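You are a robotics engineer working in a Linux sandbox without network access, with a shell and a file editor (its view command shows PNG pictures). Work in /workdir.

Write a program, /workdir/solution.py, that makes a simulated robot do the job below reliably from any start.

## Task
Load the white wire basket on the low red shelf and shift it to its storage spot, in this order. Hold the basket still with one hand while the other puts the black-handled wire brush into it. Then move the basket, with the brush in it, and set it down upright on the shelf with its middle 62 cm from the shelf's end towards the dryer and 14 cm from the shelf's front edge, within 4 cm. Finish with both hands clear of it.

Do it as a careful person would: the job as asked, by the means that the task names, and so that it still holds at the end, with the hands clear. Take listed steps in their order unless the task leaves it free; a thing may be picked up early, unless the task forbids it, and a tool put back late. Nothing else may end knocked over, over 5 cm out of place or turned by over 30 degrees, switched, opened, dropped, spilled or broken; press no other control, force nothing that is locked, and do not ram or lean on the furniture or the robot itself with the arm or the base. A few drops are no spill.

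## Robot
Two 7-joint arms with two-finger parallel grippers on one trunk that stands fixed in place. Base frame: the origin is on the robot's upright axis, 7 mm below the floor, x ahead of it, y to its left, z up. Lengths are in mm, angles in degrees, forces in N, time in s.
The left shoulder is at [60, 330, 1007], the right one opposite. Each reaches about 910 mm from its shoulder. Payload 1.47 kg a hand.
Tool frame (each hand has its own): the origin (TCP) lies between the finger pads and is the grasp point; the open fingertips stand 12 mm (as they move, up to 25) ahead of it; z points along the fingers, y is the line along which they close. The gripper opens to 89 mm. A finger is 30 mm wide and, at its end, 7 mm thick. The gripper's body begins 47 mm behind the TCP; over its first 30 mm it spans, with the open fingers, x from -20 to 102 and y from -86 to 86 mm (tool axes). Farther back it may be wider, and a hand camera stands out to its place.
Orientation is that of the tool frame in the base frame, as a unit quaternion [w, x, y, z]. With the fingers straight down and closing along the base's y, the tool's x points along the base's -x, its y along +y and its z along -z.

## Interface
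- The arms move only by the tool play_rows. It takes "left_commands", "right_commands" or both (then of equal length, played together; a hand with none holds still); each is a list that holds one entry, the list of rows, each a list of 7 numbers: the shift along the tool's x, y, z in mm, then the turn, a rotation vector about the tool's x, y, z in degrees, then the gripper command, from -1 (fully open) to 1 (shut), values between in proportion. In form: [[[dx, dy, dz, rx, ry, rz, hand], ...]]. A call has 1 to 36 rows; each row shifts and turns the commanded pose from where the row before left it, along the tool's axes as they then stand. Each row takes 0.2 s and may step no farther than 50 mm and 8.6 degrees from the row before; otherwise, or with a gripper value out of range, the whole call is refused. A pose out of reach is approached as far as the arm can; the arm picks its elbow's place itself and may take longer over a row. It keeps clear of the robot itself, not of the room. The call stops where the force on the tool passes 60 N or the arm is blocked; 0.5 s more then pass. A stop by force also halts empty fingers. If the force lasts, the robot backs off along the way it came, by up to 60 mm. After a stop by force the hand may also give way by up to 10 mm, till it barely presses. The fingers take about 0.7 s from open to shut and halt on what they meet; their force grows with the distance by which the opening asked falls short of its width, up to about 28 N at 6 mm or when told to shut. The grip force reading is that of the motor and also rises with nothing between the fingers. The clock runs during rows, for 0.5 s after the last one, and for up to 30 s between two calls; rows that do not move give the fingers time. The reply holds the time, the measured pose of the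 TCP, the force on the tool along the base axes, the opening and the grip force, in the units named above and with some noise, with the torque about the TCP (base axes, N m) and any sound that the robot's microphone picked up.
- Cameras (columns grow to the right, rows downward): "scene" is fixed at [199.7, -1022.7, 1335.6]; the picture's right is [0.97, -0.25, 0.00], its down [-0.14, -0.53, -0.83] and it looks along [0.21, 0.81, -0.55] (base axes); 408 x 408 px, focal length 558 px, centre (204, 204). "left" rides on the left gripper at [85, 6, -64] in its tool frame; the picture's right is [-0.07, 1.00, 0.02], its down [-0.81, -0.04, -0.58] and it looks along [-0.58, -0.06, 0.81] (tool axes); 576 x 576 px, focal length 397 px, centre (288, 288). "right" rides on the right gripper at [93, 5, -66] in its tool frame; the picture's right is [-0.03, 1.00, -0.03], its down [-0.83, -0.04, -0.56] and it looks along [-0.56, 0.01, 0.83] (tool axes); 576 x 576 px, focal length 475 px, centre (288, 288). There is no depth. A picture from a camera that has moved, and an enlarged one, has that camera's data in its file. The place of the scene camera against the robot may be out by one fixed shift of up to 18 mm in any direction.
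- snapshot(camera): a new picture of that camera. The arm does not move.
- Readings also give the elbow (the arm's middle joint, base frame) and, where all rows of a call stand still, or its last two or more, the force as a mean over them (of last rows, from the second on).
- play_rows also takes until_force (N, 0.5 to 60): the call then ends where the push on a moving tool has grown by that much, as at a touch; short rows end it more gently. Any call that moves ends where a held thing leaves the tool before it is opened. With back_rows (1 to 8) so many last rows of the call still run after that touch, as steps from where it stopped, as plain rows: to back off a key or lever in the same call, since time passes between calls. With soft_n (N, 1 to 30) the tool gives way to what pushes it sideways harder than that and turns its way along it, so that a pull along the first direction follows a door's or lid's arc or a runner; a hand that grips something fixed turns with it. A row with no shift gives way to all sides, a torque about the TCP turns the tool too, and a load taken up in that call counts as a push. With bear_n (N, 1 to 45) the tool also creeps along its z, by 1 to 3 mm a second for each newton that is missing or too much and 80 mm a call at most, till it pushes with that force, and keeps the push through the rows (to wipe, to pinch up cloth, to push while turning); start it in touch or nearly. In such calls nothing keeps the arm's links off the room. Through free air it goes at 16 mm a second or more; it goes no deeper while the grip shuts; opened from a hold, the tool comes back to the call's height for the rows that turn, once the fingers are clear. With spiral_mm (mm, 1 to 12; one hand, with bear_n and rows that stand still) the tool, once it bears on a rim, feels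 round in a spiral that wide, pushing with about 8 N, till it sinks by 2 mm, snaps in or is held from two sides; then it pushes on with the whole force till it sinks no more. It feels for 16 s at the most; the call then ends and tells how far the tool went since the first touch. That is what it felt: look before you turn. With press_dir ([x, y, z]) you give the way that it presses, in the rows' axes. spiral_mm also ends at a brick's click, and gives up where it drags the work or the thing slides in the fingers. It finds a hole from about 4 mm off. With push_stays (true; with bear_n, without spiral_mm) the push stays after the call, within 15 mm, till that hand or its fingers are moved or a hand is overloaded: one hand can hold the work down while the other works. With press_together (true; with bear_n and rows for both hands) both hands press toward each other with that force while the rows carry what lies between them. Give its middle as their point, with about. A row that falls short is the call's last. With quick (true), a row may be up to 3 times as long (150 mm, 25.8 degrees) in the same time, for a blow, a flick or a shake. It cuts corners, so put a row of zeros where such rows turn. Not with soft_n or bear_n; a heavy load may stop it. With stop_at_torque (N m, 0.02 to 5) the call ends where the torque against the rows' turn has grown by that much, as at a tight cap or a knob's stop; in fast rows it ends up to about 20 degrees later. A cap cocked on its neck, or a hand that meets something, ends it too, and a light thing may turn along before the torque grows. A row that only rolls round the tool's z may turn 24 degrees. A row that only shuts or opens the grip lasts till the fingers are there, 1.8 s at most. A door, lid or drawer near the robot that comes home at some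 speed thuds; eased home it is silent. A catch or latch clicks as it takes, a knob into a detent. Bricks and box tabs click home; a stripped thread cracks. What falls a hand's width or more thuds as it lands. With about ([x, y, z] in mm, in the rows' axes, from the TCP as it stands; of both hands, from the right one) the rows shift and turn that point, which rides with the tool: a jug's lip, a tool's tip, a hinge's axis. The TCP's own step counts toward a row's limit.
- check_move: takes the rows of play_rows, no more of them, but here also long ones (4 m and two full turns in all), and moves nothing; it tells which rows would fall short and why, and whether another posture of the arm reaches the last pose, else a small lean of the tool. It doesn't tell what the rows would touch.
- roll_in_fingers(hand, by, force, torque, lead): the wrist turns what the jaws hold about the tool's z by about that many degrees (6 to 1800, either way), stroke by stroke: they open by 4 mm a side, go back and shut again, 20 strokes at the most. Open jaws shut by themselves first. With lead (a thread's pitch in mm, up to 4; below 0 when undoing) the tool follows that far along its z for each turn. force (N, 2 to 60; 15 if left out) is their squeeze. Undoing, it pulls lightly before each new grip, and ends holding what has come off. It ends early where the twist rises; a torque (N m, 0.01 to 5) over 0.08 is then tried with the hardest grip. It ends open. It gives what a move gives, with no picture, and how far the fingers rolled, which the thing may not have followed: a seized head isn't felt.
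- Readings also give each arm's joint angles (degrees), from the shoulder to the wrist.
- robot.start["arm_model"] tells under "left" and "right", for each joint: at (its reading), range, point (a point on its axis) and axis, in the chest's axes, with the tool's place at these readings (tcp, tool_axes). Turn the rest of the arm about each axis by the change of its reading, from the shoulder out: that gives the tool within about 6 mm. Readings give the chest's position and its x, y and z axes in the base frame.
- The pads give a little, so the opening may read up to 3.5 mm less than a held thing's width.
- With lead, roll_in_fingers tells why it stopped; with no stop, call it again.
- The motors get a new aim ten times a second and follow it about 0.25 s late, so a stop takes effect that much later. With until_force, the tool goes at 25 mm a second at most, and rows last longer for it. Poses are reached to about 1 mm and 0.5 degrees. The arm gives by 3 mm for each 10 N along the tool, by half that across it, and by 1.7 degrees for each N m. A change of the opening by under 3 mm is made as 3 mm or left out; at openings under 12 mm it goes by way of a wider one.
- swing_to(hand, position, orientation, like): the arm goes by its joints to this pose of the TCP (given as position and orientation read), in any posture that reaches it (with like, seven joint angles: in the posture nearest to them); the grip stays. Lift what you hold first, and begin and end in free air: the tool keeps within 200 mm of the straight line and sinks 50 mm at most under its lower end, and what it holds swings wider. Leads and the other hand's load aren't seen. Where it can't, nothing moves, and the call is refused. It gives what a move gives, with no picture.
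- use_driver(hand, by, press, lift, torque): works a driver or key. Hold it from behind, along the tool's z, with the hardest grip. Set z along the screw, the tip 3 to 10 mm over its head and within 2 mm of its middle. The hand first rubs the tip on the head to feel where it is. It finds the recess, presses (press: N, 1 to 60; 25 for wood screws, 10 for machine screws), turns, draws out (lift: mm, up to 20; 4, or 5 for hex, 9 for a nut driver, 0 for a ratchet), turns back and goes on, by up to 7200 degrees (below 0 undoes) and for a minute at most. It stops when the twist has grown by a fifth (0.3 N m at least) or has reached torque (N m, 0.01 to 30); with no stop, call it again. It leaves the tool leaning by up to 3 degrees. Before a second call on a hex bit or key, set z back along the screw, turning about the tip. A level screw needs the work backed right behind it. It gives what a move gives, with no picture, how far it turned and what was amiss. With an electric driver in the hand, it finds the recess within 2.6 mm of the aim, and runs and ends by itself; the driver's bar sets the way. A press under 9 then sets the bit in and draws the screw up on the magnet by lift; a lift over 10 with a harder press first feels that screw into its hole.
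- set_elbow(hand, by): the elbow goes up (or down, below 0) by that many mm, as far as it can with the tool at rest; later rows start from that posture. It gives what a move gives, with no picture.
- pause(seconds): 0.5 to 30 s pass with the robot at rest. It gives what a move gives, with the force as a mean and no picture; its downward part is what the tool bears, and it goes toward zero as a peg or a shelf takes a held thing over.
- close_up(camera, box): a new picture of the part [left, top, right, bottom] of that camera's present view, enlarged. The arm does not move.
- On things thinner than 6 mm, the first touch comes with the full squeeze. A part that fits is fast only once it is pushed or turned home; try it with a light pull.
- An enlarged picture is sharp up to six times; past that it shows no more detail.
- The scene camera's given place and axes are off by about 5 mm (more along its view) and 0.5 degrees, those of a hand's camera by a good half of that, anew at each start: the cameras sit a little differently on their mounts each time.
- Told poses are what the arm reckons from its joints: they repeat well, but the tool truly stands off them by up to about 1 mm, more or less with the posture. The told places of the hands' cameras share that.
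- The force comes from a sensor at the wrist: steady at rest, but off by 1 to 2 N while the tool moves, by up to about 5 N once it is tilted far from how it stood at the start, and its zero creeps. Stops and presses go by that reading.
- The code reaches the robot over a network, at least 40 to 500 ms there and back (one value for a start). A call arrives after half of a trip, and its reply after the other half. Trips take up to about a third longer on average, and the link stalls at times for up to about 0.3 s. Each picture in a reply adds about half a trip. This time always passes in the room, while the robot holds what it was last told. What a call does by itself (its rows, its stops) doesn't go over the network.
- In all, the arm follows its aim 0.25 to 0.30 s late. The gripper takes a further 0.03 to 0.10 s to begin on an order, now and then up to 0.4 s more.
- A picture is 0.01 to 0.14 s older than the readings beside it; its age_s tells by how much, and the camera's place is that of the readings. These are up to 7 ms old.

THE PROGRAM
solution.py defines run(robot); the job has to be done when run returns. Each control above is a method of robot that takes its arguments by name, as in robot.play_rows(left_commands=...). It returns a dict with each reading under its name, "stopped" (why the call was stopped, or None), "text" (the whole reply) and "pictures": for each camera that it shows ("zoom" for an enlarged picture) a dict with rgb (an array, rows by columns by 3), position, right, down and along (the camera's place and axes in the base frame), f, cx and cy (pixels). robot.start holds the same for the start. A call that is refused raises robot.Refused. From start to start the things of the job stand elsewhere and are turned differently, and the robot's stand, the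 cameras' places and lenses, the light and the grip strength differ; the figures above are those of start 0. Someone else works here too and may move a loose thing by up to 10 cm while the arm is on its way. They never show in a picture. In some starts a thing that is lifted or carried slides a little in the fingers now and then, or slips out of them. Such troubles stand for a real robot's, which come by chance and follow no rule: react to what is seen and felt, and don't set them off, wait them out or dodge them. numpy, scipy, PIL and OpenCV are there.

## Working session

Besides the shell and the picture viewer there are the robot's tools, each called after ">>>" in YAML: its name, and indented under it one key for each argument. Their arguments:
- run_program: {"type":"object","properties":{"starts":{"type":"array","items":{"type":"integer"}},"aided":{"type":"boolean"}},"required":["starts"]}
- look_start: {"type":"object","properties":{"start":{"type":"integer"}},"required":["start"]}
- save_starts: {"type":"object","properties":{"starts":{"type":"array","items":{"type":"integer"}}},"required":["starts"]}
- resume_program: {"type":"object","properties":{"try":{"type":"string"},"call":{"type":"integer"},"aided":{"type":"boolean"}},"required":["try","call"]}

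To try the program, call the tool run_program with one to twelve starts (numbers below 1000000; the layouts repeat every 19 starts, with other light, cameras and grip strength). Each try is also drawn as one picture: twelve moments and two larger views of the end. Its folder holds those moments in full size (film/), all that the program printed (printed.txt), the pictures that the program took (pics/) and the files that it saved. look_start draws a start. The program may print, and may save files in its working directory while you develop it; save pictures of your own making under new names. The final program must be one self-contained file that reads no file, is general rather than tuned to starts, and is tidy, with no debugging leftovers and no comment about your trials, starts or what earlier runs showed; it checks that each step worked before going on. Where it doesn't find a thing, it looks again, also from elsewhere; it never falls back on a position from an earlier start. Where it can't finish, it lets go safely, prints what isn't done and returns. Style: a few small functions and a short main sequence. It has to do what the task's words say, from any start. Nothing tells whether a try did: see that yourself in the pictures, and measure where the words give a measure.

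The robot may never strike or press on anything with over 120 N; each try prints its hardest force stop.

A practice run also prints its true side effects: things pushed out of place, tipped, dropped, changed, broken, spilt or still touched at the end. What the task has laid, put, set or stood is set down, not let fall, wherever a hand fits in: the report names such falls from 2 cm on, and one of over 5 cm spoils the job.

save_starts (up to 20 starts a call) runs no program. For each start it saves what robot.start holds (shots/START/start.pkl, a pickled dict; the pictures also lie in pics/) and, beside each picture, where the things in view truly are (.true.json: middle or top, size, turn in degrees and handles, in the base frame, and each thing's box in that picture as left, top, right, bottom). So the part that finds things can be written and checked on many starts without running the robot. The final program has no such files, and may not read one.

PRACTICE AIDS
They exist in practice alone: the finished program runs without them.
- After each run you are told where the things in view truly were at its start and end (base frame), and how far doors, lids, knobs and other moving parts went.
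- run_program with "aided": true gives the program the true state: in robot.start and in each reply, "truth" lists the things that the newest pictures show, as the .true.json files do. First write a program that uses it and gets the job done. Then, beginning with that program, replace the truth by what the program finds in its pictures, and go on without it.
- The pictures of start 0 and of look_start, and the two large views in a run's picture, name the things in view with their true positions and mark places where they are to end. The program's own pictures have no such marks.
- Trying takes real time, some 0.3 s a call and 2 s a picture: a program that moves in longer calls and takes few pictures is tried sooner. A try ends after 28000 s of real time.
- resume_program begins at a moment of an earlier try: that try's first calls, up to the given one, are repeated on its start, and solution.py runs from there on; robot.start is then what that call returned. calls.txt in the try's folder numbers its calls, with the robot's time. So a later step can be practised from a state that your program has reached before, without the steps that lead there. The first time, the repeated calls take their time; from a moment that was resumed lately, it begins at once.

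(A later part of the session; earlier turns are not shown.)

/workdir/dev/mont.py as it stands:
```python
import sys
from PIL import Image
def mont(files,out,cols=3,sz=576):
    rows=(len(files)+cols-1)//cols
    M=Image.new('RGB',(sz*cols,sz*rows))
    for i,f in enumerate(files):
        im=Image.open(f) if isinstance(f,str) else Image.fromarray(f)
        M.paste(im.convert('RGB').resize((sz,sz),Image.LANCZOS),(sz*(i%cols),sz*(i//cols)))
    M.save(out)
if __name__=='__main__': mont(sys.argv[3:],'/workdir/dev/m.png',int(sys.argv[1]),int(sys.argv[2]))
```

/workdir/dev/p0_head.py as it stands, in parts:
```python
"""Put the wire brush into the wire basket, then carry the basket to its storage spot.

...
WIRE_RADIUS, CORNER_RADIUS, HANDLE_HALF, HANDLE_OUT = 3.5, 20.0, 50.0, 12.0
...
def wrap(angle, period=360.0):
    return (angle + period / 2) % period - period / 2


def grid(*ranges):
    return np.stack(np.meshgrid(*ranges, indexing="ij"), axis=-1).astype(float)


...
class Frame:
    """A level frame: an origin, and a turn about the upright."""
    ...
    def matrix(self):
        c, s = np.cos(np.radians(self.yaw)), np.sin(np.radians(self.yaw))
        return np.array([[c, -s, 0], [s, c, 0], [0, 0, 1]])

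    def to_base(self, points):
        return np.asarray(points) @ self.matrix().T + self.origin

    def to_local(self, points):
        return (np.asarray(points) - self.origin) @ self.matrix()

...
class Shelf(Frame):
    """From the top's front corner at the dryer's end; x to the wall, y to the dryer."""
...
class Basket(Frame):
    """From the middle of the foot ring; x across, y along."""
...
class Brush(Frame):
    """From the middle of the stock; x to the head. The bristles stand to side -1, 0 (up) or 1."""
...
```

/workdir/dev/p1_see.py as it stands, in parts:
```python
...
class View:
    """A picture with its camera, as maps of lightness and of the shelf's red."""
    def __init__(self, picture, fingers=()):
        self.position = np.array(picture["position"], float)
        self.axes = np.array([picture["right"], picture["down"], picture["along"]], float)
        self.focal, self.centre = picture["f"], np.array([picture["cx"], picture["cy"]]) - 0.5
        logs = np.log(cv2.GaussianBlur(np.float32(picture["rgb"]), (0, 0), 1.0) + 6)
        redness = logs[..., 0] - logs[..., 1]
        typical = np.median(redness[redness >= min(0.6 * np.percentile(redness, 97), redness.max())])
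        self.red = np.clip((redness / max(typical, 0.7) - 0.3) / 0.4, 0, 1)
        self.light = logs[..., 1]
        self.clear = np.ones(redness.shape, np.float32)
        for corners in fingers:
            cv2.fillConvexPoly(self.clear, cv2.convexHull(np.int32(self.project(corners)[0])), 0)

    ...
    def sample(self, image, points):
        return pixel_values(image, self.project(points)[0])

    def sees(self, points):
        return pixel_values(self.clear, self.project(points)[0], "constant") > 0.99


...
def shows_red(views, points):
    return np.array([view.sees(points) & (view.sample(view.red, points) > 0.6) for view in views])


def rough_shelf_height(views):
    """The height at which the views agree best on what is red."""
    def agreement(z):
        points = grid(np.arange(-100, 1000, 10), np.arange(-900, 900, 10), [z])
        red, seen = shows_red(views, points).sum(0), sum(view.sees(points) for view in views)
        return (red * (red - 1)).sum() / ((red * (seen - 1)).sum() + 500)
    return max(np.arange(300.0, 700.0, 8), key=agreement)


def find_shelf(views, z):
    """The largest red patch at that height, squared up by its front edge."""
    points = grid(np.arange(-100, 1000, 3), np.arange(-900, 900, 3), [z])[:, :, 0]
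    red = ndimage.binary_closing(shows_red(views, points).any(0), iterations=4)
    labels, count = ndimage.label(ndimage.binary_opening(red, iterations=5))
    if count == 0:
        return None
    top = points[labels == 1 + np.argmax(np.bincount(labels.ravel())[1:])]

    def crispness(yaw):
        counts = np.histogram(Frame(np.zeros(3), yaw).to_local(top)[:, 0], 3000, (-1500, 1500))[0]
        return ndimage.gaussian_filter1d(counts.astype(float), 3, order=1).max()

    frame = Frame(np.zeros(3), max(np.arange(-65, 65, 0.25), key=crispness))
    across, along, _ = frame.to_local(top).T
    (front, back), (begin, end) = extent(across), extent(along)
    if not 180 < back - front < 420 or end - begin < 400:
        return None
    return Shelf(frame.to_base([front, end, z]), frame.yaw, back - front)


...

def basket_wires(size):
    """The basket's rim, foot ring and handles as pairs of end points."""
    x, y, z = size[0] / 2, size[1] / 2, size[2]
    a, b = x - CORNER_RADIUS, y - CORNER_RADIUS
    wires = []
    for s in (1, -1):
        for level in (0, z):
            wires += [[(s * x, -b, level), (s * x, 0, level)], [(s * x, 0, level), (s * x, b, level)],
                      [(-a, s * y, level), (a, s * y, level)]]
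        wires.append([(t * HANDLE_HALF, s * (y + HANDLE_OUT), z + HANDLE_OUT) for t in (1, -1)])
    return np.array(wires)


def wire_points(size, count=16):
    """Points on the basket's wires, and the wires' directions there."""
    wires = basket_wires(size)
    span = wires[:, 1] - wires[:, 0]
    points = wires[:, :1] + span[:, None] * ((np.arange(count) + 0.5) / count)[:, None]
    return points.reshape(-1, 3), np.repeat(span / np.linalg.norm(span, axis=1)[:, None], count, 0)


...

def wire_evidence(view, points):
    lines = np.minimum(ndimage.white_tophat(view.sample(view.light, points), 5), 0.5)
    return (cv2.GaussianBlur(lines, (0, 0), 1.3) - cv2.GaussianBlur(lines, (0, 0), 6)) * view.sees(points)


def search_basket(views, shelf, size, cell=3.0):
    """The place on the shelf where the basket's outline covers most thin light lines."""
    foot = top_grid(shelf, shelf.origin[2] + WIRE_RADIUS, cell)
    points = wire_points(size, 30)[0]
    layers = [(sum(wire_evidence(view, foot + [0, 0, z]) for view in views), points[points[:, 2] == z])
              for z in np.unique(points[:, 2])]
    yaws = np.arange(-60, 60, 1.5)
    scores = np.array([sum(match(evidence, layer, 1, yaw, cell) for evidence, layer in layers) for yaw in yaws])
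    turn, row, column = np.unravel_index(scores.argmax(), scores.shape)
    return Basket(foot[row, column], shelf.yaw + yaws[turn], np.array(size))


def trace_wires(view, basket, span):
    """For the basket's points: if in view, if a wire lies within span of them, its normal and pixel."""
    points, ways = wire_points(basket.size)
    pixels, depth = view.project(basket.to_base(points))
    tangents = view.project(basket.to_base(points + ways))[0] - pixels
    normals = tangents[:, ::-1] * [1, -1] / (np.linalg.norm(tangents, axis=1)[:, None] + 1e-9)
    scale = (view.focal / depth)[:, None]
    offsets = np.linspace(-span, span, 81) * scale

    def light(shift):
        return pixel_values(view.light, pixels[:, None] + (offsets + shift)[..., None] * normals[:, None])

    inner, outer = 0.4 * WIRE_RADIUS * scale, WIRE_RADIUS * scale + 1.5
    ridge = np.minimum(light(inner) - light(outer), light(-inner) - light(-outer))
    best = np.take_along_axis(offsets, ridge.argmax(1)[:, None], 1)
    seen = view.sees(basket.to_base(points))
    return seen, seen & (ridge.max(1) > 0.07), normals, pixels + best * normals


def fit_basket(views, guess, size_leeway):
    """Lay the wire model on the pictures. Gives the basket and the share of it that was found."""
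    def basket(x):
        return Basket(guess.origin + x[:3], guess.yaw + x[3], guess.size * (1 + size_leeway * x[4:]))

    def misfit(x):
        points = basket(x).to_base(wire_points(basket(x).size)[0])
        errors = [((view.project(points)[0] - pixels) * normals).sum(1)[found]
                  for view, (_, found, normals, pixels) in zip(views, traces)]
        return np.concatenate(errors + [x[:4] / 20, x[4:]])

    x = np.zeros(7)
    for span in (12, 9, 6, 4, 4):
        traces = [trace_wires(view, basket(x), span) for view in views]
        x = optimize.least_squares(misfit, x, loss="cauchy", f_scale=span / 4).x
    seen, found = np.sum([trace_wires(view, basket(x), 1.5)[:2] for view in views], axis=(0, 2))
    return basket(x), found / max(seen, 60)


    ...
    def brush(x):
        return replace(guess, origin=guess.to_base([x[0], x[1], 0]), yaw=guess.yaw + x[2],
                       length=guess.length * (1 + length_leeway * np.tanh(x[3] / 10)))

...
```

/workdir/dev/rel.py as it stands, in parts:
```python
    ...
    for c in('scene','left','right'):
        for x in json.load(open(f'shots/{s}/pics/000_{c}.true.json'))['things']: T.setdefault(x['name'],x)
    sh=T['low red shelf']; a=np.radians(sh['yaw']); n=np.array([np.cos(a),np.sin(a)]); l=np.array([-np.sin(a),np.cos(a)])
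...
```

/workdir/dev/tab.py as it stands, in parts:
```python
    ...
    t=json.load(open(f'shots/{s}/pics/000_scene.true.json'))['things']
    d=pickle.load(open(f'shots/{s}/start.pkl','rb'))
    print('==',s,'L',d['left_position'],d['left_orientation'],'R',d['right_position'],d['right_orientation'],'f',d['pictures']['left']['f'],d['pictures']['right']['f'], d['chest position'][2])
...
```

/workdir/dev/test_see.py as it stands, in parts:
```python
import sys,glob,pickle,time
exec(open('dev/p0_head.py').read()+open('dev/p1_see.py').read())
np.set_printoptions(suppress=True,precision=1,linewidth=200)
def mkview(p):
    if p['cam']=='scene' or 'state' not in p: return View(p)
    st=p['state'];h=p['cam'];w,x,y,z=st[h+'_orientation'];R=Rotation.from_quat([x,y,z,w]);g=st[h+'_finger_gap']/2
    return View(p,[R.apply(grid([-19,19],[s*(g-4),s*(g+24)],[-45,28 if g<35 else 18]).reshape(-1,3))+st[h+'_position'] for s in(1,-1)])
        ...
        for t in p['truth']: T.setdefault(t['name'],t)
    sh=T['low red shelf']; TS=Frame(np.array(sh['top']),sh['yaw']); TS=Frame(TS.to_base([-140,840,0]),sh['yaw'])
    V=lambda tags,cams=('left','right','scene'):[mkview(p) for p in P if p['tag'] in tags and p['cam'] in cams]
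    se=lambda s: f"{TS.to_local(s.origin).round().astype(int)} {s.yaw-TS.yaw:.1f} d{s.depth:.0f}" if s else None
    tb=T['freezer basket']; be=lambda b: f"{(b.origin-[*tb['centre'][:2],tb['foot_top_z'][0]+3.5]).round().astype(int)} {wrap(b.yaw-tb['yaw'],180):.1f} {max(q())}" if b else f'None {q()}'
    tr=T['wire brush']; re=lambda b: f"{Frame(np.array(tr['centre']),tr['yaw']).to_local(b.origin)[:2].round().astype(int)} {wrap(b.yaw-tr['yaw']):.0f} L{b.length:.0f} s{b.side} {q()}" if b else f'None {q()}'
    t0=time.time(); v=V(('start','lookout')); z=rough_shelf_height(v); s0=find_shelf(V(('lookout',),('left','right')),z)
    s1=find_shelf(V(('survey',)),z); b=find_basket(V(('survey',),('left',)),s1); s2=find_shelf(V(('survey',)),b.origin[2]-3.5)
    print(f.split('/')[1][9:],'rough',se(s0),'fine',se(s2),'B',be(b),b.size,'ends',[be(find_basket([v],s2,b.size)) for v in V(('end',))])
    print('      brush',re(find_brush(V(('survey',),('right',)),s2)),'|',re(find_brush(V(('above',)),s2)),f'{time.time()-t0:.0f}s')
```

```bash
cd /workdir && python3 - <<'E'
import re
s=open('dev/p1_see.py').read()
a=s.index('def rough_shelf_height'); b=s.index('def find_shelf')
s=s[:a]+'''def rough_shelf_height(views):
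    """The height at which the views agree best on the edges of what is red."""
    def agreement(z):
        points = grid(np.arange(-100, 1000, 6), np.arange(-900, 900, 6), [z])[:, :, 0]
        edges = np.array([np.gradient(cv2.GaussianBlur(ndimage.grey_closing(view.sample(view.red, points), 4), (0, 0), 1.5))
                          * ndimage.minimum_filter(view.sees(points), 5) for view in views])
        return (edges.sum(0) ** 2).sum() / ((edges ** 2).sum() + 1)
    return max(np.arange(300.0, 700.0, 10), key=agreement)


'''+s[b:]
a=s.index('def wire_evidence'); b=s.index('def search_basket')
s=s[:a]+'''def wire_evidence(view, points):
    lines = np.tanh(ndimage.white_tophat(view.sample(view.light, points), 10) / 0.8)
    return (cv2.GaussianBlur(lines, (0, 0), 0.9) - 0.3) * view.sees(points)


'''+s[b:]
s=s.replace('''    inner, outer = 0.4 * WIRE_RADIUS * scale, WIRE_RADIUS * scale + 1.5
    ridge = np.minimum(light(inner) - light(outer), light(-inner) - light(-outer))
    best = np.take_along_axis(offsets, ridge.argmax(1)[:, None], 1)
    seen = view.sees(basket.to_base(points))
    return seen, seen & (ridge.max(1) > 0.07), normals, pixels + best * normals
''','''    inner, outer = 0.4 * WIRE_RADIUS * scale, 1.2 * WIRE_RADIUS * scale + 1.0
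    ridge = np.minimum(light(inner) - light(outer), light(-inner) - light(-outer))
    ridge = ndimage.gaussian_filter1d(np.maximum(ridge, 0), 3, axis=1)
    peaks = (ridge > 0.05) & (ridge == ndimage.maximum_filter1d(ridge, 21, axis=1))
    distance = np.where(peaks, np.abs(offsets / scale), np.inf)
    nearest = np.take_along_axis(offsets, distance.argmin(1)[:, None], 1)
    seen = view.sees(basket.to_base(points))
    return seen, seen & (distance.min(1) < span), normals, pixels + nearest * normals
''').replace("offsets = np.linspace(-span, span, 81) * scale","offsets = np.arange(-12, 12.1, 0.25) * scale").replace("for span in (12, 9, 6, 4, 4):","for span in (10, 7, 5, 3, 3):")
open('dev/p1_see.py','w').write(s)
s=open('dev/test_see.py').read()
s=s.replace("    print('      brush'","    if 'brush' in sys.argv: print('      brush'")
open('dev/test_see.py','w').write(s)
E
python3 dev/test_see.py
```

```text
14 rough [  0 -15  31] -0.2 d276 fine [7 1 2] -0.2 d281 B [1 1 2] 0.3 0.93 [199.4 359.5 148.8] ends ['[1 1 3] 0.4 0.77', '[1 1 2] 0.4 0.75']
7 rough [  4   5 -10] -0.2 d286 fine [ 8  3 -2] -0.5 d283 B [ 1  2 -2] -0.3 0.94 [199.5 358.8 148.7] ends ['[ 1  1 -2] -0.4 0.92', '[ 2  1 -1] -0.6 0.84']
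8 rough [ -7 -26 -26] 0.2 d298 fine [ 2  2 -2] -0.2 d286 B [ 3  3 -2] -0.4 0.86 [200.  360.3 149.9] ends ['[ 2  2 -3] -0.3 0.72', '[-2  0 -2] -0.3 0.79']
0 rough [-10  20 -47] 0.0 d306 fine [-1 -1  2] 0.2 d282 B [ 3 -1  2] -0.7 0.94 [199.  359.3 150. ] ends ['[2 0 2] -0.7 0.67', '[-1 -2 -3] -0.7 0.64']
1 rough [ -2  14 -36] 0.0 d301 fine [3 0 3] 0.2 d283 B [1 1 3] 0.6 0.91 [198.7 357.4 149.1] ends ['[2 0 2] 0.7 0.79', '[ 0 -4  6] 0.5 0.74']Traceback (most recent call last):
  File "/workdir/dev/test_see.py", line 25, in <module>
    s1=find_shelf(V(('survey',)),z); b=find_basket(V(('survey',),('left',)),s1); s2=find_shelf(V(('survey',)),b.origin[2]-3.5)
                                                                                                              ^^^^^^^^
AttributeError: 'NoneType' object has no attribute 'origin'
```

```bash
cd /workdir && python3 - <<'E'
import sys; sys.path.insert(0,'dev')
from test_see import *
from mont import mont
P=[p for p in pickle.load(open('runs/008_start12/pics.pkl','rb')) if p['tag'] in('start','lookout')]
mont([p['rgb'] for p in P]+[np.uint8(mkview(p).red*200*mkview(p).clear+55*mkview(p).clear) for p in P],'dev/m.png',6,260)
E
```

```text
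(no output)
```

View /workdir/dev/m.png

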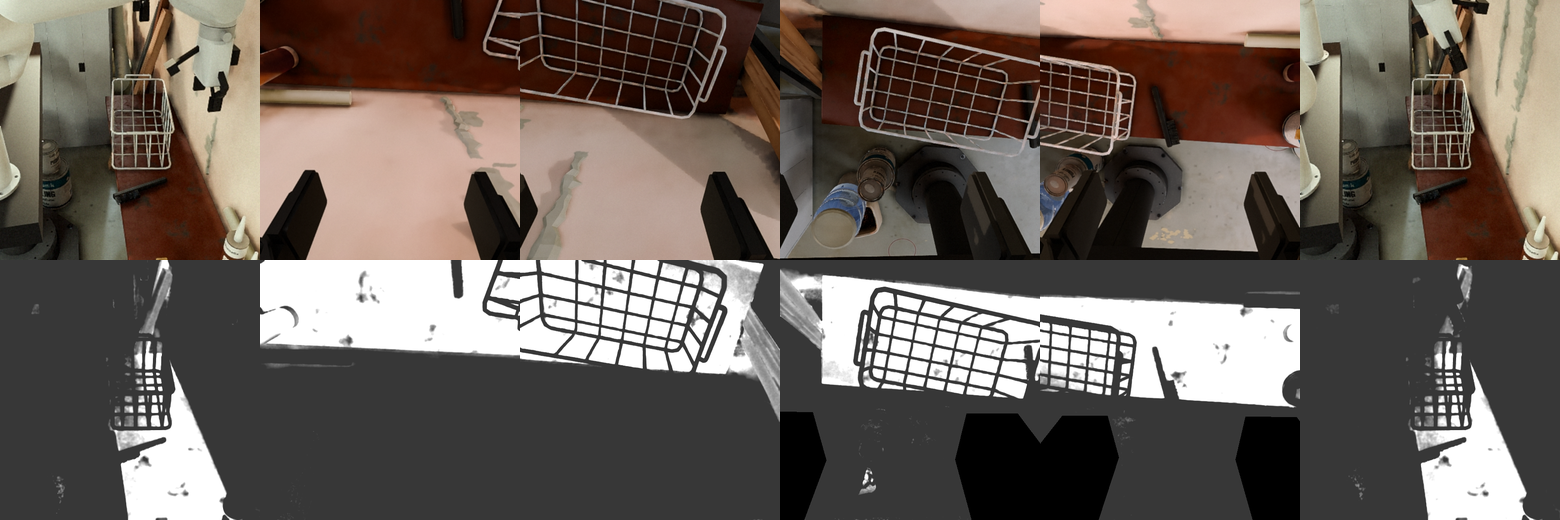

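```bash
cd /workdir && python3 - <<'E'
s=open('dev/p1_see.py').read()
a=s.index('def rough_shelf_height'); b=s.index('def basket_wires')
s=s[:a]+'''def room_grid(z, cell):
    return grid(np.arange(-50, 950, cell), np.arange(-850, 850, cell), [z])[:, :, 0]


def rough_shelf_height(views):
    """The height at which the views agree best on the outline of what is red."""
    def agreement(z):
        points = room_grid(z, 5)
        edges = np.array([np.gradient(cv2.GaussianBlur(view.sample(view.red, points), (0, 0), 1.2))
                          * ndimage.minimum_filter(view.sees(points), 5) for view in views])
        return (edges.sum(0) ** 2).sum() / ((edges ** 2).sum() + 1)
    heights = np.arange(300.0, 700.0, 7)
    scores = np.array([agreement(z) for z in heights])
    return heights[np.argmax(scores - ndimage.median_filter(scores, 17, mode="nearest"))] - WIRE_RADIUS


def find_shelf(views, z):
    """The largest red patch at that height, squared up by its sharpest edges; or None."""
    points = room_grid(z, 3)
    red = ndimage.binary_closing(shows_red(views, points).any(0), iterations=4)
    labels, count = ndimage.label(ndimage.binary_opening(red, iterations=5))
    if count == 0:
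        return None
    top = points[labels == 1 + np.argmax(np.bincount(labels.ravel())[1:])]

    def crispness(yaw):
        counts = np.histogram(Frame(np.zeros(3), yaw).to_local(top)[:, 0], 3000, (-1500, 1500))[0]
        return np.ptp(ndimage.gaussian_filter1d(counts.astype(float), 3, order=1))

    frame = Frame(np.zeros(3), max(np.arange(-65, 65, 0.25), key=crispness))
    across, along, _ = frame.to_local(top).T
    (front, back), (begin, end) = extent(across), extent(along)
    if not 180 < back - front < 420 or end - begin < 400:
        return None
    return trim_end(views, Shelf(frame.to_base([front, end, z]), frame.yaw, back - front))


def extent(values):
    """Where the values begin and end, strays left out."""
    counts, edges = np.histogram(values, 3000, (-1500, 1500))
    counts = ndimage.gaussian_filter1d(counts.astype(float), 3)
    full = np.flatnonzero(counts > 0.45 * np.percentile(counts[counts > 0.1], 75))
    return edges[full[0]], edges[full[-1] + 1]


def trim_end(views, shelf):
    """Put the shelf's end where the redness falls across its whole depth: what lies beyond may be reddish too."""
    along = np.arange(-150, 40, 2.0)
    points = shelf.to_base(grid(np.arange(10, shelf.depth - 10, 4), along, [0])[:, :, 0])
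    fall = 0.0
    for view in views:
        redness = ndimage.grey_closing(view.sample(view.redness, points), (1, 16))
        slope = -ndimage.gaussian_filter1d(redness, 1.5, axis=1, order=1)
        fall = fall + (np.tanh(slope / 0.1) * view.sees(points)).sum(0)
    return replace(shelf, origin=shelf.to_base([0, along[np.argmax(fall)], 0])) if fall.max() > 8 else shelf


'''+s[b:]
s=s.replace('''        self.red = np.clip((redness / max(typical, 0.7) - 0.3) / 0.4, 0, 1)
''','''        self.redness = redness / max(typical, 0.7)
        self.red = np.clip((self.redness - 0.3) / 0.4, 0, 1)
''')
open('dev/p1_see.py','w').write(s)
s=open('dev/test_see.py').read()
s=s.replace("v=V(('start','lookout')); z","v=V(('start','lookout'),('left','right')); z").replace("s1=find_shelf(V(('survey',)),z);","z=rough_shelf_height(V(('survey',))); s1=find_shelf(V(('survey',)),z);").replace("'fine',","round(z-sh['top'][2]),'fine',")
open('dev/test_see.py','w').write(s)
E
time python3 dev/test_see.py
```

```text
14 rough [-2  1  2] 0.0 d287 2 fine [7 1 2] -0.2 d281 B [1 1 2] 0.3 0.93 [199.4 359.5 148.8] ends ['[1 1 3] 0.4 0.77', '[1 2 2] 0.4 0.75']
7 rough [ 5  2 -2] -0.2 d283 -2 fine [ 6  2 -2] -0.2 d283 B [ 1  2 -2] -0.3 0.94 [199.5 358.8 148.7] ends ['[ 1  1 -2] -0.4 0.92', '[2 1 0] -0.7 0.88']
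8 rough [  4 -29  -4] -0.5 d287 -4 fine [ 4  4 -2] -0.5 d286 B [ 3  3 -2] -0.4 0.86 [200.  360.3 149.8] ends ['[ 2  2 -3] -0.3 0.72', '[-2  0 -2] -0.3 0.82']
0 rough [-1  0 -6] 0.0 d285 -6 fine [-1 -3  2] 0.2 d282 B [ 3 -1  2] -0.7 0.94 [199.1 359.3 150. ] ends ['[2 0 2] -0.7 0.68', '[-1 -2 -3] -0.7 0.64']
1 rough [ 2  2 -2] 0.2 d285 -2 fine [ 3 -2  3] 0.2 d283 B [1 1 3] 0.6 0.91 [198.7 357.4 149.1] ends ['[2 0 2] 0.7 0.79', '[ 0 -4  6] 0.5 0.74']
12 rough [ 0  6 -2] 0.2 d283 -2 fine [2 3 7] 0.2 d281 B [1 5 7] -0.0 0.87 [198.5 358.1 148.7] ends ['[1 6 7] 0.1 0.8', '[-1  1  0] 0.0 0.75']
13 rough [ -3   3 -16] 0.5 d291 -16 fine [ 0  1 -7] 0.5 d283 B [ 1  4 -7] -0.3 0.94 [199.8 358.9 148.4] ends ['[ 1  4 -7] -0.4 0.77', '[ 6 -1  0] -0.7 0.76']
15 rough [-2  9 -8] 0.2 d286 -8 fine [-1  5 -1] 0.2 d282 B [-1  7 -1] 0.3 0.93 [199.7 359.9 149.5] ends ['[ 0  5 -2] 0.3 0.71', '[ 0 -1  4] 0.5 0.65']
16 rough [-5 -3 -2] 0.5 d280 -2 fine [-5 -5 -2] 0.5 d283 B [-1 -1 -2] 0.3 0.84 [199.5 359.3 148.3] ends ['[ 0  0 -3] 0.3 0.71', '[-4  2  2] 0.3 0.87']
17 rough [-2 -2 -6] 0.2 d285 2 fine [-2 -3 -5] 0.2 d283 B [ 0  0 -5] 0.4 0.93 [199.8 359.6 149.6] ends ['[ 1  1 -5] 0.5 0.79', '[ 0 -1  5] 0.0 0.79']
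3 rough [ 8 -3  0] -0.2 d281 0 fine [ 8 -5  3] -0.2 d282 B [ 0 -2  3] -0.4 0.84 [200.5 359.4 147.8] ends ['[ 2 -1  0] -0.2 0.82', '[ 1 -2  5] -0.6 0.63']
4 rough [ 9  9 -6] -0.2 d283 -6 fine [10  6  0] -0.2 d280 B [0 8 0] -0.2 0.76 [197.6 356.6 148.2] ends ['[-1  7 -1] -0.2 0.68', '[0 2 6] -0.2 0.65']
5 rough [0 1 6] -0.2 d278 0 fine [-10   2   0] 0.8 d286 B [-1  5  0] 0.3 0.81 [198.9 358.8 148.4] ends ['[0 6 0] 0.3 0.78', '[-5 -1 -1] -0.2 0.76']
6 rough [ -8 -13   0] 0.5 d278 0 fine [-6 -2  4] 0.8 d278 B [-1  1  4] -0.1 0.92 [198.8 358.5 148.5] ends ['[-1  3  3] -0.1 0.76', '[-2 -1 -4] 0.0 0.94']
9 rough [ 5  1 -4] -0.5 d283 -4 fine [4 0 0] -0.2 d281 B [0 2 0] -0.4 0.92 [199.7 360.  148.7] ends ['[-1  1  1] -0.6 0.73', '[-2  1  1] -0.2 0.89']
real	1m56.030s
user	1m55.716s
sys	0m0.320s
```

```bash
cd /workdir && cat >> dev/p1_see.py <<'E'
def find_clutter(views, shelf):
    """Points that fill the other things on the shelf: what hides the top in every view, and all below it."""
    points = shelf.to_base(grid(np.arange(0, shelf.depth, 8), np.arange(-1100, 0, 8), np.arange(300, 0, -15)))
    counted, hiding = 0, 0
    for view in views:
        rays = points - view.position
        behind = shelf.to_local(view.position + rays * (shelf.origin - view.position)[2] / rays[..., 2:])
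        counts = view.sees(points) & (behind[..., 0] > 5) & (behind[..., 0] < shelf.depth - 15)
        lighter = view.sample(view.light, points) > np.median(view.light[view.red >= view.red.max()]) + 0.75
        counted, hiding = counted + counts, hiding + (counts & lighter)
    solid = ndimage.binary_opening((hiding == counted) & (counted >= 2), np.ones((3, 3, 1)))
    return points[np.maximum.accumulate(solid, axis=2)]


E
cat > dev/p2_move.py <<'E'
# ---------------------------------------------------------------- moving

def tool_axes(poses):
    return Rotation.from_euler("ZXY", np.asarray(poses)[..., 3:] + [0, 180, 0], degrees=True)


def raised(pose, by):
    return pose + [0, 0, by, 0, 0, 0]


def at_height(pose, z):
    return raised(pose, z - pose[2])


class Rig:
    """The robot, worked by poses in the base frame."""

    def __init__(self, robot):
        self.robot, self.reading = robot, robot.start
        self.gap = dict.fromkeys(SIDE, FULL_GAP)
        # The last joint tells which way round a wrist is wound.
        self.yaw = {hand: arm["at"][6] * arm["axis"][6][2] for hand, arm in robot.start["arm_model"].items()}

    def pose(self, hand):
        w, x, y, z = self.reading[hand + "_orientation"]
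        upright = Rotation.from_quat([x, y, z, w]) * tool_axes(np.zeros(6))
        yaw, roll, pitch = upright.as_euler("ZXY", degrees=True)
        return np.r_[self.reading[hand + "_position"], self.yaw[hand] + wrap(yaw - self.yaw[hand]), roll, -pitch]

    def opening(self, hand):
        return self.reading[hand + "_finger_gap"]

    def holds(self, hand):
        return self.gap[hand] == 0 and self.opening(hand) > 2

    def look(self, hand):
        pose, half = self.pose(hand), self.opening(hand) / 2
        fingers = [grid([-19, 19], [s * (half - 4), s * (half + 22)], [-45, 28 if half < 35 else 18]) for s in (1, -1)]
        picture = self.robot.snapshot(camera=hand)["pictures"][hand]
        return View(picture, [pose[:3] + tool_axes(pose).apply(box.reshape(-1, 3)) for box in fingers])

    def spare_reach(self, hand, poses):
        """By how much the arm could still stretch at these poses."""
        arm = self.robot.start["arm_model"][hand]
        shoulder, elbow, wrist = np.array(arm["point"])[[1, 3, 5]]
        to_wrist = np.array(arm["tool_axes"]) @ (wrist - arm["tcp"])
        to_shoulder = tool_axes(poses).inv().apply(shoulder + self.robot.start["chest position"] - poses[:, :3])
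        needed = np.hypot(np.hypot(*to_shoulder.T[:2]) - np.hypot(*to_wrist[:2]), to_shoulder[:, 2] - to_wrist[2])
        return np.linalg.norm(elbow - shoulder) + np.linalg.norm(wrist - elbow) - needed

    def rows(self, hand, path):
        axes = tool_axes(path)
        shifts = axes[:-1].inv().apply(np.diff(path[:, :3], axis=0))
        turns = (axes[:-1].inv() * axes[1:]).as_rotvec(degrees=True)
        return np.c_[shifts, turns, np.full(len(shifts), 1 - 2 * self.gap[hand] / FULL_GAP)].tolist()

    def follow(self, paths, **options):
        """Go through lists of poses, one for each hand that moves. True if the hands got to their ends."""
        for first in range(0, max(map(len, paths.values())) - 1, 36):
            commands = {hand + "_commands": [self.rows(hand, path[first:first + 37])] for hand, path in paths.items()}
            self.reading = self.robot.play_rows(**commands, **options)
            for hand, path in paths.items():
                self.yaw[hand] = path[first:first + 37, 3].mean()
                self.yaw[hand] = self.pose(hand)[3]
            if self.reading["stopped"]:
                return False
        return all(np.abs(self.pose(hand) - path[-1]).max() < 6 for hand, path in paths.items())

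    def move(self, goals, step=35.0, **options):
        """Go straight to a pose with each hand named, by at most step in a row."""
        ways = [goal - self.pose(hand) for hand, goal in goals.items()]
        count = 2 + int(max(max(np.linalg.norm(way[:3]) / step, np.abs(way[3:]).sum() / 8) for way in ways))
        return self.follow({hand: np.linspace(self.pose(hand), goal, count) for hand, goal in goals.items()}, **options)

    def lift(self, hands, by, step=20.0):
        return self.move({hand: raised(self.pose(hand), by) for hand in hands}, step)

    def rise_to(self, hands, z):
        goals = {hand: at_height(self.pose(hand), z) for hand in hands if self.pose(hand)[2] < z - 5}
        return not goals or self.move(goals, 25.0)

    def touch_down(self, hands, most, force):
        """Sink slowly till something is felt. True if it was."""
        self.move({hand: raised(self.pose(hand), -most) for hand in hands}, 2.0, until_force=force)
        return bool(self.reading["stopped"])

    def jaws(self, hands, gap):
        self.gap.update(dict.fromkeys(hands, gap))
        row = [0.0] * 6 + [1 - 2 * gap / FULL_GAP]
        self.reading = self.robot.play_rows(**{hand + "_commands": [[row]] for hand in hands})


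# ---------------------------------------------------------------- planning

# The half open hand as balls (x, y, z, radius; tool axes): fingers, knuckles, body, wrist, camera.
HAND_BALLS = np.array(
    [(x, y, z, 8) for x, y, z in product((-8, 8), (-29, 29), (15, -5, -25))]
    + [(0, y, -50, 12) for y in (-62, 62)]
    + [(0, y, z, 38) for y, z in product((-18, 18), (-78, -110, -142))]
    + [(0, 0, z, 48) for z in (-185, -225, -265)]
    + [(-36, 0, -105, 26), (0, -45, -165, 14), (60, 0, -92, 15), (90, 3, -66, 25)], float)
LOOK_HEIGHT, TRAVEL_HEIGHT = 480.0, 360.0


@dataclass
class Scene:
    shelf: Shelf
    basket: Basket
    clutter: np.ndarray

    def height(self, above_shelf):
        return self.shelf.origin[2] + above_shelf

    def spot(self):
        return Frame(self.shelf.to_base([SPOT_FROM_FRONT, -SPOT_FROM_END, 0]), self.shelf.yaw)

    def contains(self, brush):
        ends = self.basket.to_local(brush.to_base([[s * brush.length / 2, 0, 0] for s in (1, -1)]))
        return bool(np.all(np.abs(ends[:, :2]) < self.basket.size[:2] / 2 + 10))

    def room_around(self, poses, balls=HAND_BALLS):
        """For each pose, the least gap from the balls to the wall, the basket and the other things."""
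        rim = wire_points(self.basket.size)[0]
        rim = rim[rim[:, 2] > 0]
        sides = [rim[rim[:, 2] == self.basket.size[2]] * [1, 1, k] for k in np.arange(0, 1, 0.08)]
        obstacles = cKDTree(np.r_[self.basket.to_base(np.concatenate([rim] + sides)), self.clutter])
        centres = poses[:, None, :3] + np.einsum("nij,kj->nki", tool_axes(poses).as_matrix(), balls[:, :3])
        to_wall = self.shelf.depth - self.shelf.to_local(centres)[..., 0]
        return (np.minimum(obstacles.query(centres)[0], to_wall) - balls[:, 3]).min(1)


def merit(room, reach):
    """Grows with the room and the reach to spare, less and less as they become ample."""
    return -np.exp(-room / 12) - np.exp((8 - reach) / 10)


def tip_depth(poses):
    """How far the lowest corner of the half open fingers lies under the grasp point."""
    roll, pitch = np.radians(np.abs(poses[..., 4:])).T
    return (22 * np.cos(pitch) + 15 * np.sin(pitch)) * np.cos(roll) + 32 * np.sin(roll)


def plan_end_grip(rig, scene, hand):
    """A pose that pinches rim and handle at this hand's end of the basket, leaning off the wall as needed."""
    _, length, height = scene.basket.size
    local = np.array([(0, SIDE[hand] * (length + HANDLE_OUT) / 2, height + 3, 0, 0, pitch) for pitch in range(15, 41, 5)])
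    poses = scene.basket.pose(local)
    scores = merit(scene.room_around(poses, HAND_BALLS[-1:]), rig.spare_reach(hand, poses)) - local[:, 5] / 200
    return poses[np.argmax(scores)]


def plan_lay(rig, scene, hand, brush, hold_at, pitch):
    """The best pose in which to lay the brush, held like that, on the basket's floor; and its merit."""
    headings = -SIDE[hand] * np.array([100, 90, 80, 70, 60])
    local = grid(np.arange(-30, 31, 10), SIDE[hand] * np.arange(-10, 91, 10), [0], headings, [-12, -6, 0, 6, 12], [pitch])
    local = local.reshape(-1, 6)
    local[:, 2] = tip_depth(local) + 10
    poses = scene.basket.pose(local)
    load = np.array([(s * (brush.length / 2 - 8) - hold_at, y, 0, 10) for s in (1, -1) for y in (-20, 20)])
    room = np.minimum(scene.room_around(poses), scene.room_around(poses * [1, 1, 1, 1, 0, 0], load))
    scores = merit(room, rig.spare_reach(hand, poses)) - np.abs(local[:, 4]) / 60
    return poses[np.argmax(scores)], scores.max()


def plan_pick(rig, scene, hand, brush, way, offset, pitch):
    """The best pose in which to take the brush that way round, offset along it; and its merit."""
    local = np.array([(offset, 0, 0, 90 - 90 * way, roll, pitch) for roll in range(-24, 25, 6)], float)
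    local[:, 2] = tip_depth(local) - BRUSH_THICK / 2
    poses = brush.pose(local)
    poses[:, 3] = scene.shelf.yaw + wrap(poses[:, 3] - scene.shelf.yaw)
    room = np.min([scene.room_around(raised(poses, z)) for z in (0, 60, 120)], axis=0)
    winding = np.maximum(np.abs(poses[:, 3] + 20 * SIDE[hand]) - 110, 0)
    scores = merit(room, rig.spare_reach(hand, poses)) - np.abs(local[:, 4]) / 30 - (winding / 25) ** 2
    return poses[np.argmax(scores)], scores.max()


def plan_transfer(rig, scene, hand, brush):
    """Poses for taking the brush by its handle and for laying it in the basket, and their merit."""
    beside_bristles = brush.length * (0.5 - BRISTLE_SHARE) - 30
    plans = []
    for way, back, pitch in product((1, -1), (0, 20), (0, 10, 20, 30)):
        offset = beside_bristles - back
        pick, pick_merit = plan_pick(rig, scene, hand, brush, way, offset, pitch)
        lay, lay_merit = plan_lay(rig, scene, hand, brush, way * offset, pitch)
        cost = back / 60 + abs(pitch - 10) / 150 + abs(pick[3] - lay[3]) / 1000
        plans.append((pick, lay, pick_merit + lay_merit - cost))
    return max(plans, key=lambda plan: plan[2])


E
cat > dev/test_plan.py <<'E'
import json,pickle,time
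exec(''.join(open(f'dev/{p}.py').read() for p in('p0_head','p1_see','p2_move')))
np.set_printoptions(suppress=True,precision=0,linewidth=200)
class R: pass
for s in range(19):
    T={}
    for c in('scene','left','right'):
        for x in json.load(open(f'shots/{s}/pics/000_{c}.true.json'))['things']: T.setdefault(x['name'],x)
    r=R(); r.start=pickle.load(open(f'shots/{s}/start.pkl','rb')); rig=Rig(r)
    sh=T['low red shelf']; S=Shelf(Frame(np.array(sh['top']),sh['yaw']).to_base([-140,840,0]),sh['yaw'],282)
    b=T['freezer basket']; B=Basket(np.array([*b['centre'][:2],sh['top'][2]+3.5]),S.yaw+wrap(b['yaw']-S.yaw,180),np.array(BASKET_SIZE))
    t=T['wire brush']; Br=Brush(Frame(np.array(t['centre']),t['yaw']).to_base([0,-12,0]),t['yaw'],190,1)
    cl=S.to_base(grid(np.arange(140,230,10),[-895],np.arange(0,290,15)).reshape(-1,3))
    o=f'{s:2d}'
    for d in (0,100):
        u=-S.to_local(B.origin)[1]
        sc=Scene(S,replace(B,origin=B.origin+S.matrix()@[0,min(d,u-200),0]),cl); t0=time.time(); p,l,m=plan_transfer(rig,sc,'right',Br)
        P=np.array([p,l]); o+=f" | pick {p[3:]} lay {sc.basket.to_local(l[:3])[:2]} {l[3:]-[B.yaw,0,0]} room {sc.room_around(P)} reach {rig.spare_reach('right',P)} m {m:.1f}" if d==0 else f" || room {sc.room_around(P)[1]:.0f} reach {rig.spare_reach('right',P)[1]:.0f} m {m:.1f} left {plan_transfer(rig,sc,'left',Br)[2]:.1f}"
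    print(o)
print(time.time()-t0)
E
python3 dev/test_plan.py
```

```text
 0 | pick [79.  0. 10.] lay [ -0. -60.] [70.  0. 10.] room [57. 27.] reach [218. 108.] m -0.1 || room 27 reach 44 m -0.1 left -1.4
 1 | pick [-21.   0.  30.] lay [ 10. -30.] [70.  0. 30.] room [23. 29.] reach [246. 132.] m -0.4 || room 29 reach 74 m -0.4 left -966.9
 2 | pick [134.   0.   0.] lay [  0. -60.] [70.  0.  0.] room [40. 30.] reach [157. 110.] m -0.3 || room 30 reach 58 m -0.3 left -727.6
 3 | pick [-1.  0. 20.] lay [  0. -70.] [60.  0. 20.] room [92. 24.] reach [165.  27.] m -0.4 || room -8 reach 5 m -3.8 left -0.2
 4 | pick [-10.   0.  10.] lay [ -0. -60.] [70.  0. 10.] room [52. 27.] reach [179.  83.] m -0.2 || room 24 reach 53 m -0.3 left -3.4
 5 | pick [48.  0. 10.] lay [  0. -40.] [70.  0. 10.] room [49. 27.] reach [178.  48.] m -0.2 || room 25 reach 32 m -0.3 left -1.3
 6 | pick [52.  0. 20.] lay [-10. -80.] [60.  0. 20.] room [14. 14.] reach [91. 22.] m -1.0 || room -13 reach -6 m -7.8 left -1457.5
 7 | pick [105.   0.   0.] lay [  0. -40.] [70.  0.  0.] room [56. 30.] reach [234.  47.] m -0.2 || room 24 reach 52 m -0.4 left -4.3
 8 | pick [ 8.  0. 30.] lay [-20. -70.] [70.  0. 30.] room [65.  0.] reach [153.  17.] m -1.6 || room -4 reach 14 m -2.1 left -0.3
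 9 | pick [ 5.  0. 20.] lay [ -0. -50.] [60.  0. 20.] room [88. 25.] reach [258.  45.] m -0.3 || room 12 reach 20 m -0.9 left -1.0
10 | pick [91.  0. 10.] lay [ -0. -40.] [70.  0. 10.] room [41. 27.] reach [234.  89.] m -0.2 || room 30 reach 29 m -0.3 left -2.1
11 | pick [78.  0. 10.] lay [ -0. -60.] [70.  0. 10.] room [73. 27.] reach [206.  91.] m -0.1 || room 30 reach 41 m -0.2 left -53.7
12 | pick [13.  0. 10.] lay [ -0. -40.] [70.  0. 10.] room [26. 27.] reach [236. 114.] m -0.3 || room 27 reach 47 m -0.2 left -0.2
13 | pick [ 3.  0. 10.] lay [  0. -60.] [70.  0. 10.] room [120.  27.] reach [240.  77.] m -0.2 || room 30 reach 37 m -0.2 left -0.8
14 | pick [106.   0.  10.] lay [ -0. -60.] [70.  0. 10.] room [75. 27.] reach [277. 158.] m -0.2 || room 27 reach 116 m -0.2 left -459251.6
15 | pick [ 0.  0. 20.] lay [ 10. -50.] [60.  0. 20.] room [36. 32.] reach [199.  57.] m -0.3 || room 12 reach 19 m -0.9 left -0.7
16 | pick [86.  0. 20.] lay [-10. -70.] [60. -6. 20.] room [69.  5.] reach [109.  14.] m -1.4 || room -27 reach -4 m -13.3 left -0.2
17 | pick [128.   0.  10.] lay [ -0. -60.] [70.  0. 10.] room [91. 27.] reach [153.  69.] m -0.2 || room 24 reach 39 m -0.3 left -2.1
18 | pick [-1.  0. 10.] lay [  0. -60.] [70.  0. 10.] room [84. 27.] reach [220. 144.] m -0.2 || room 27 reach 93 m -0.2 left -9.7
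4.109475612640381
```

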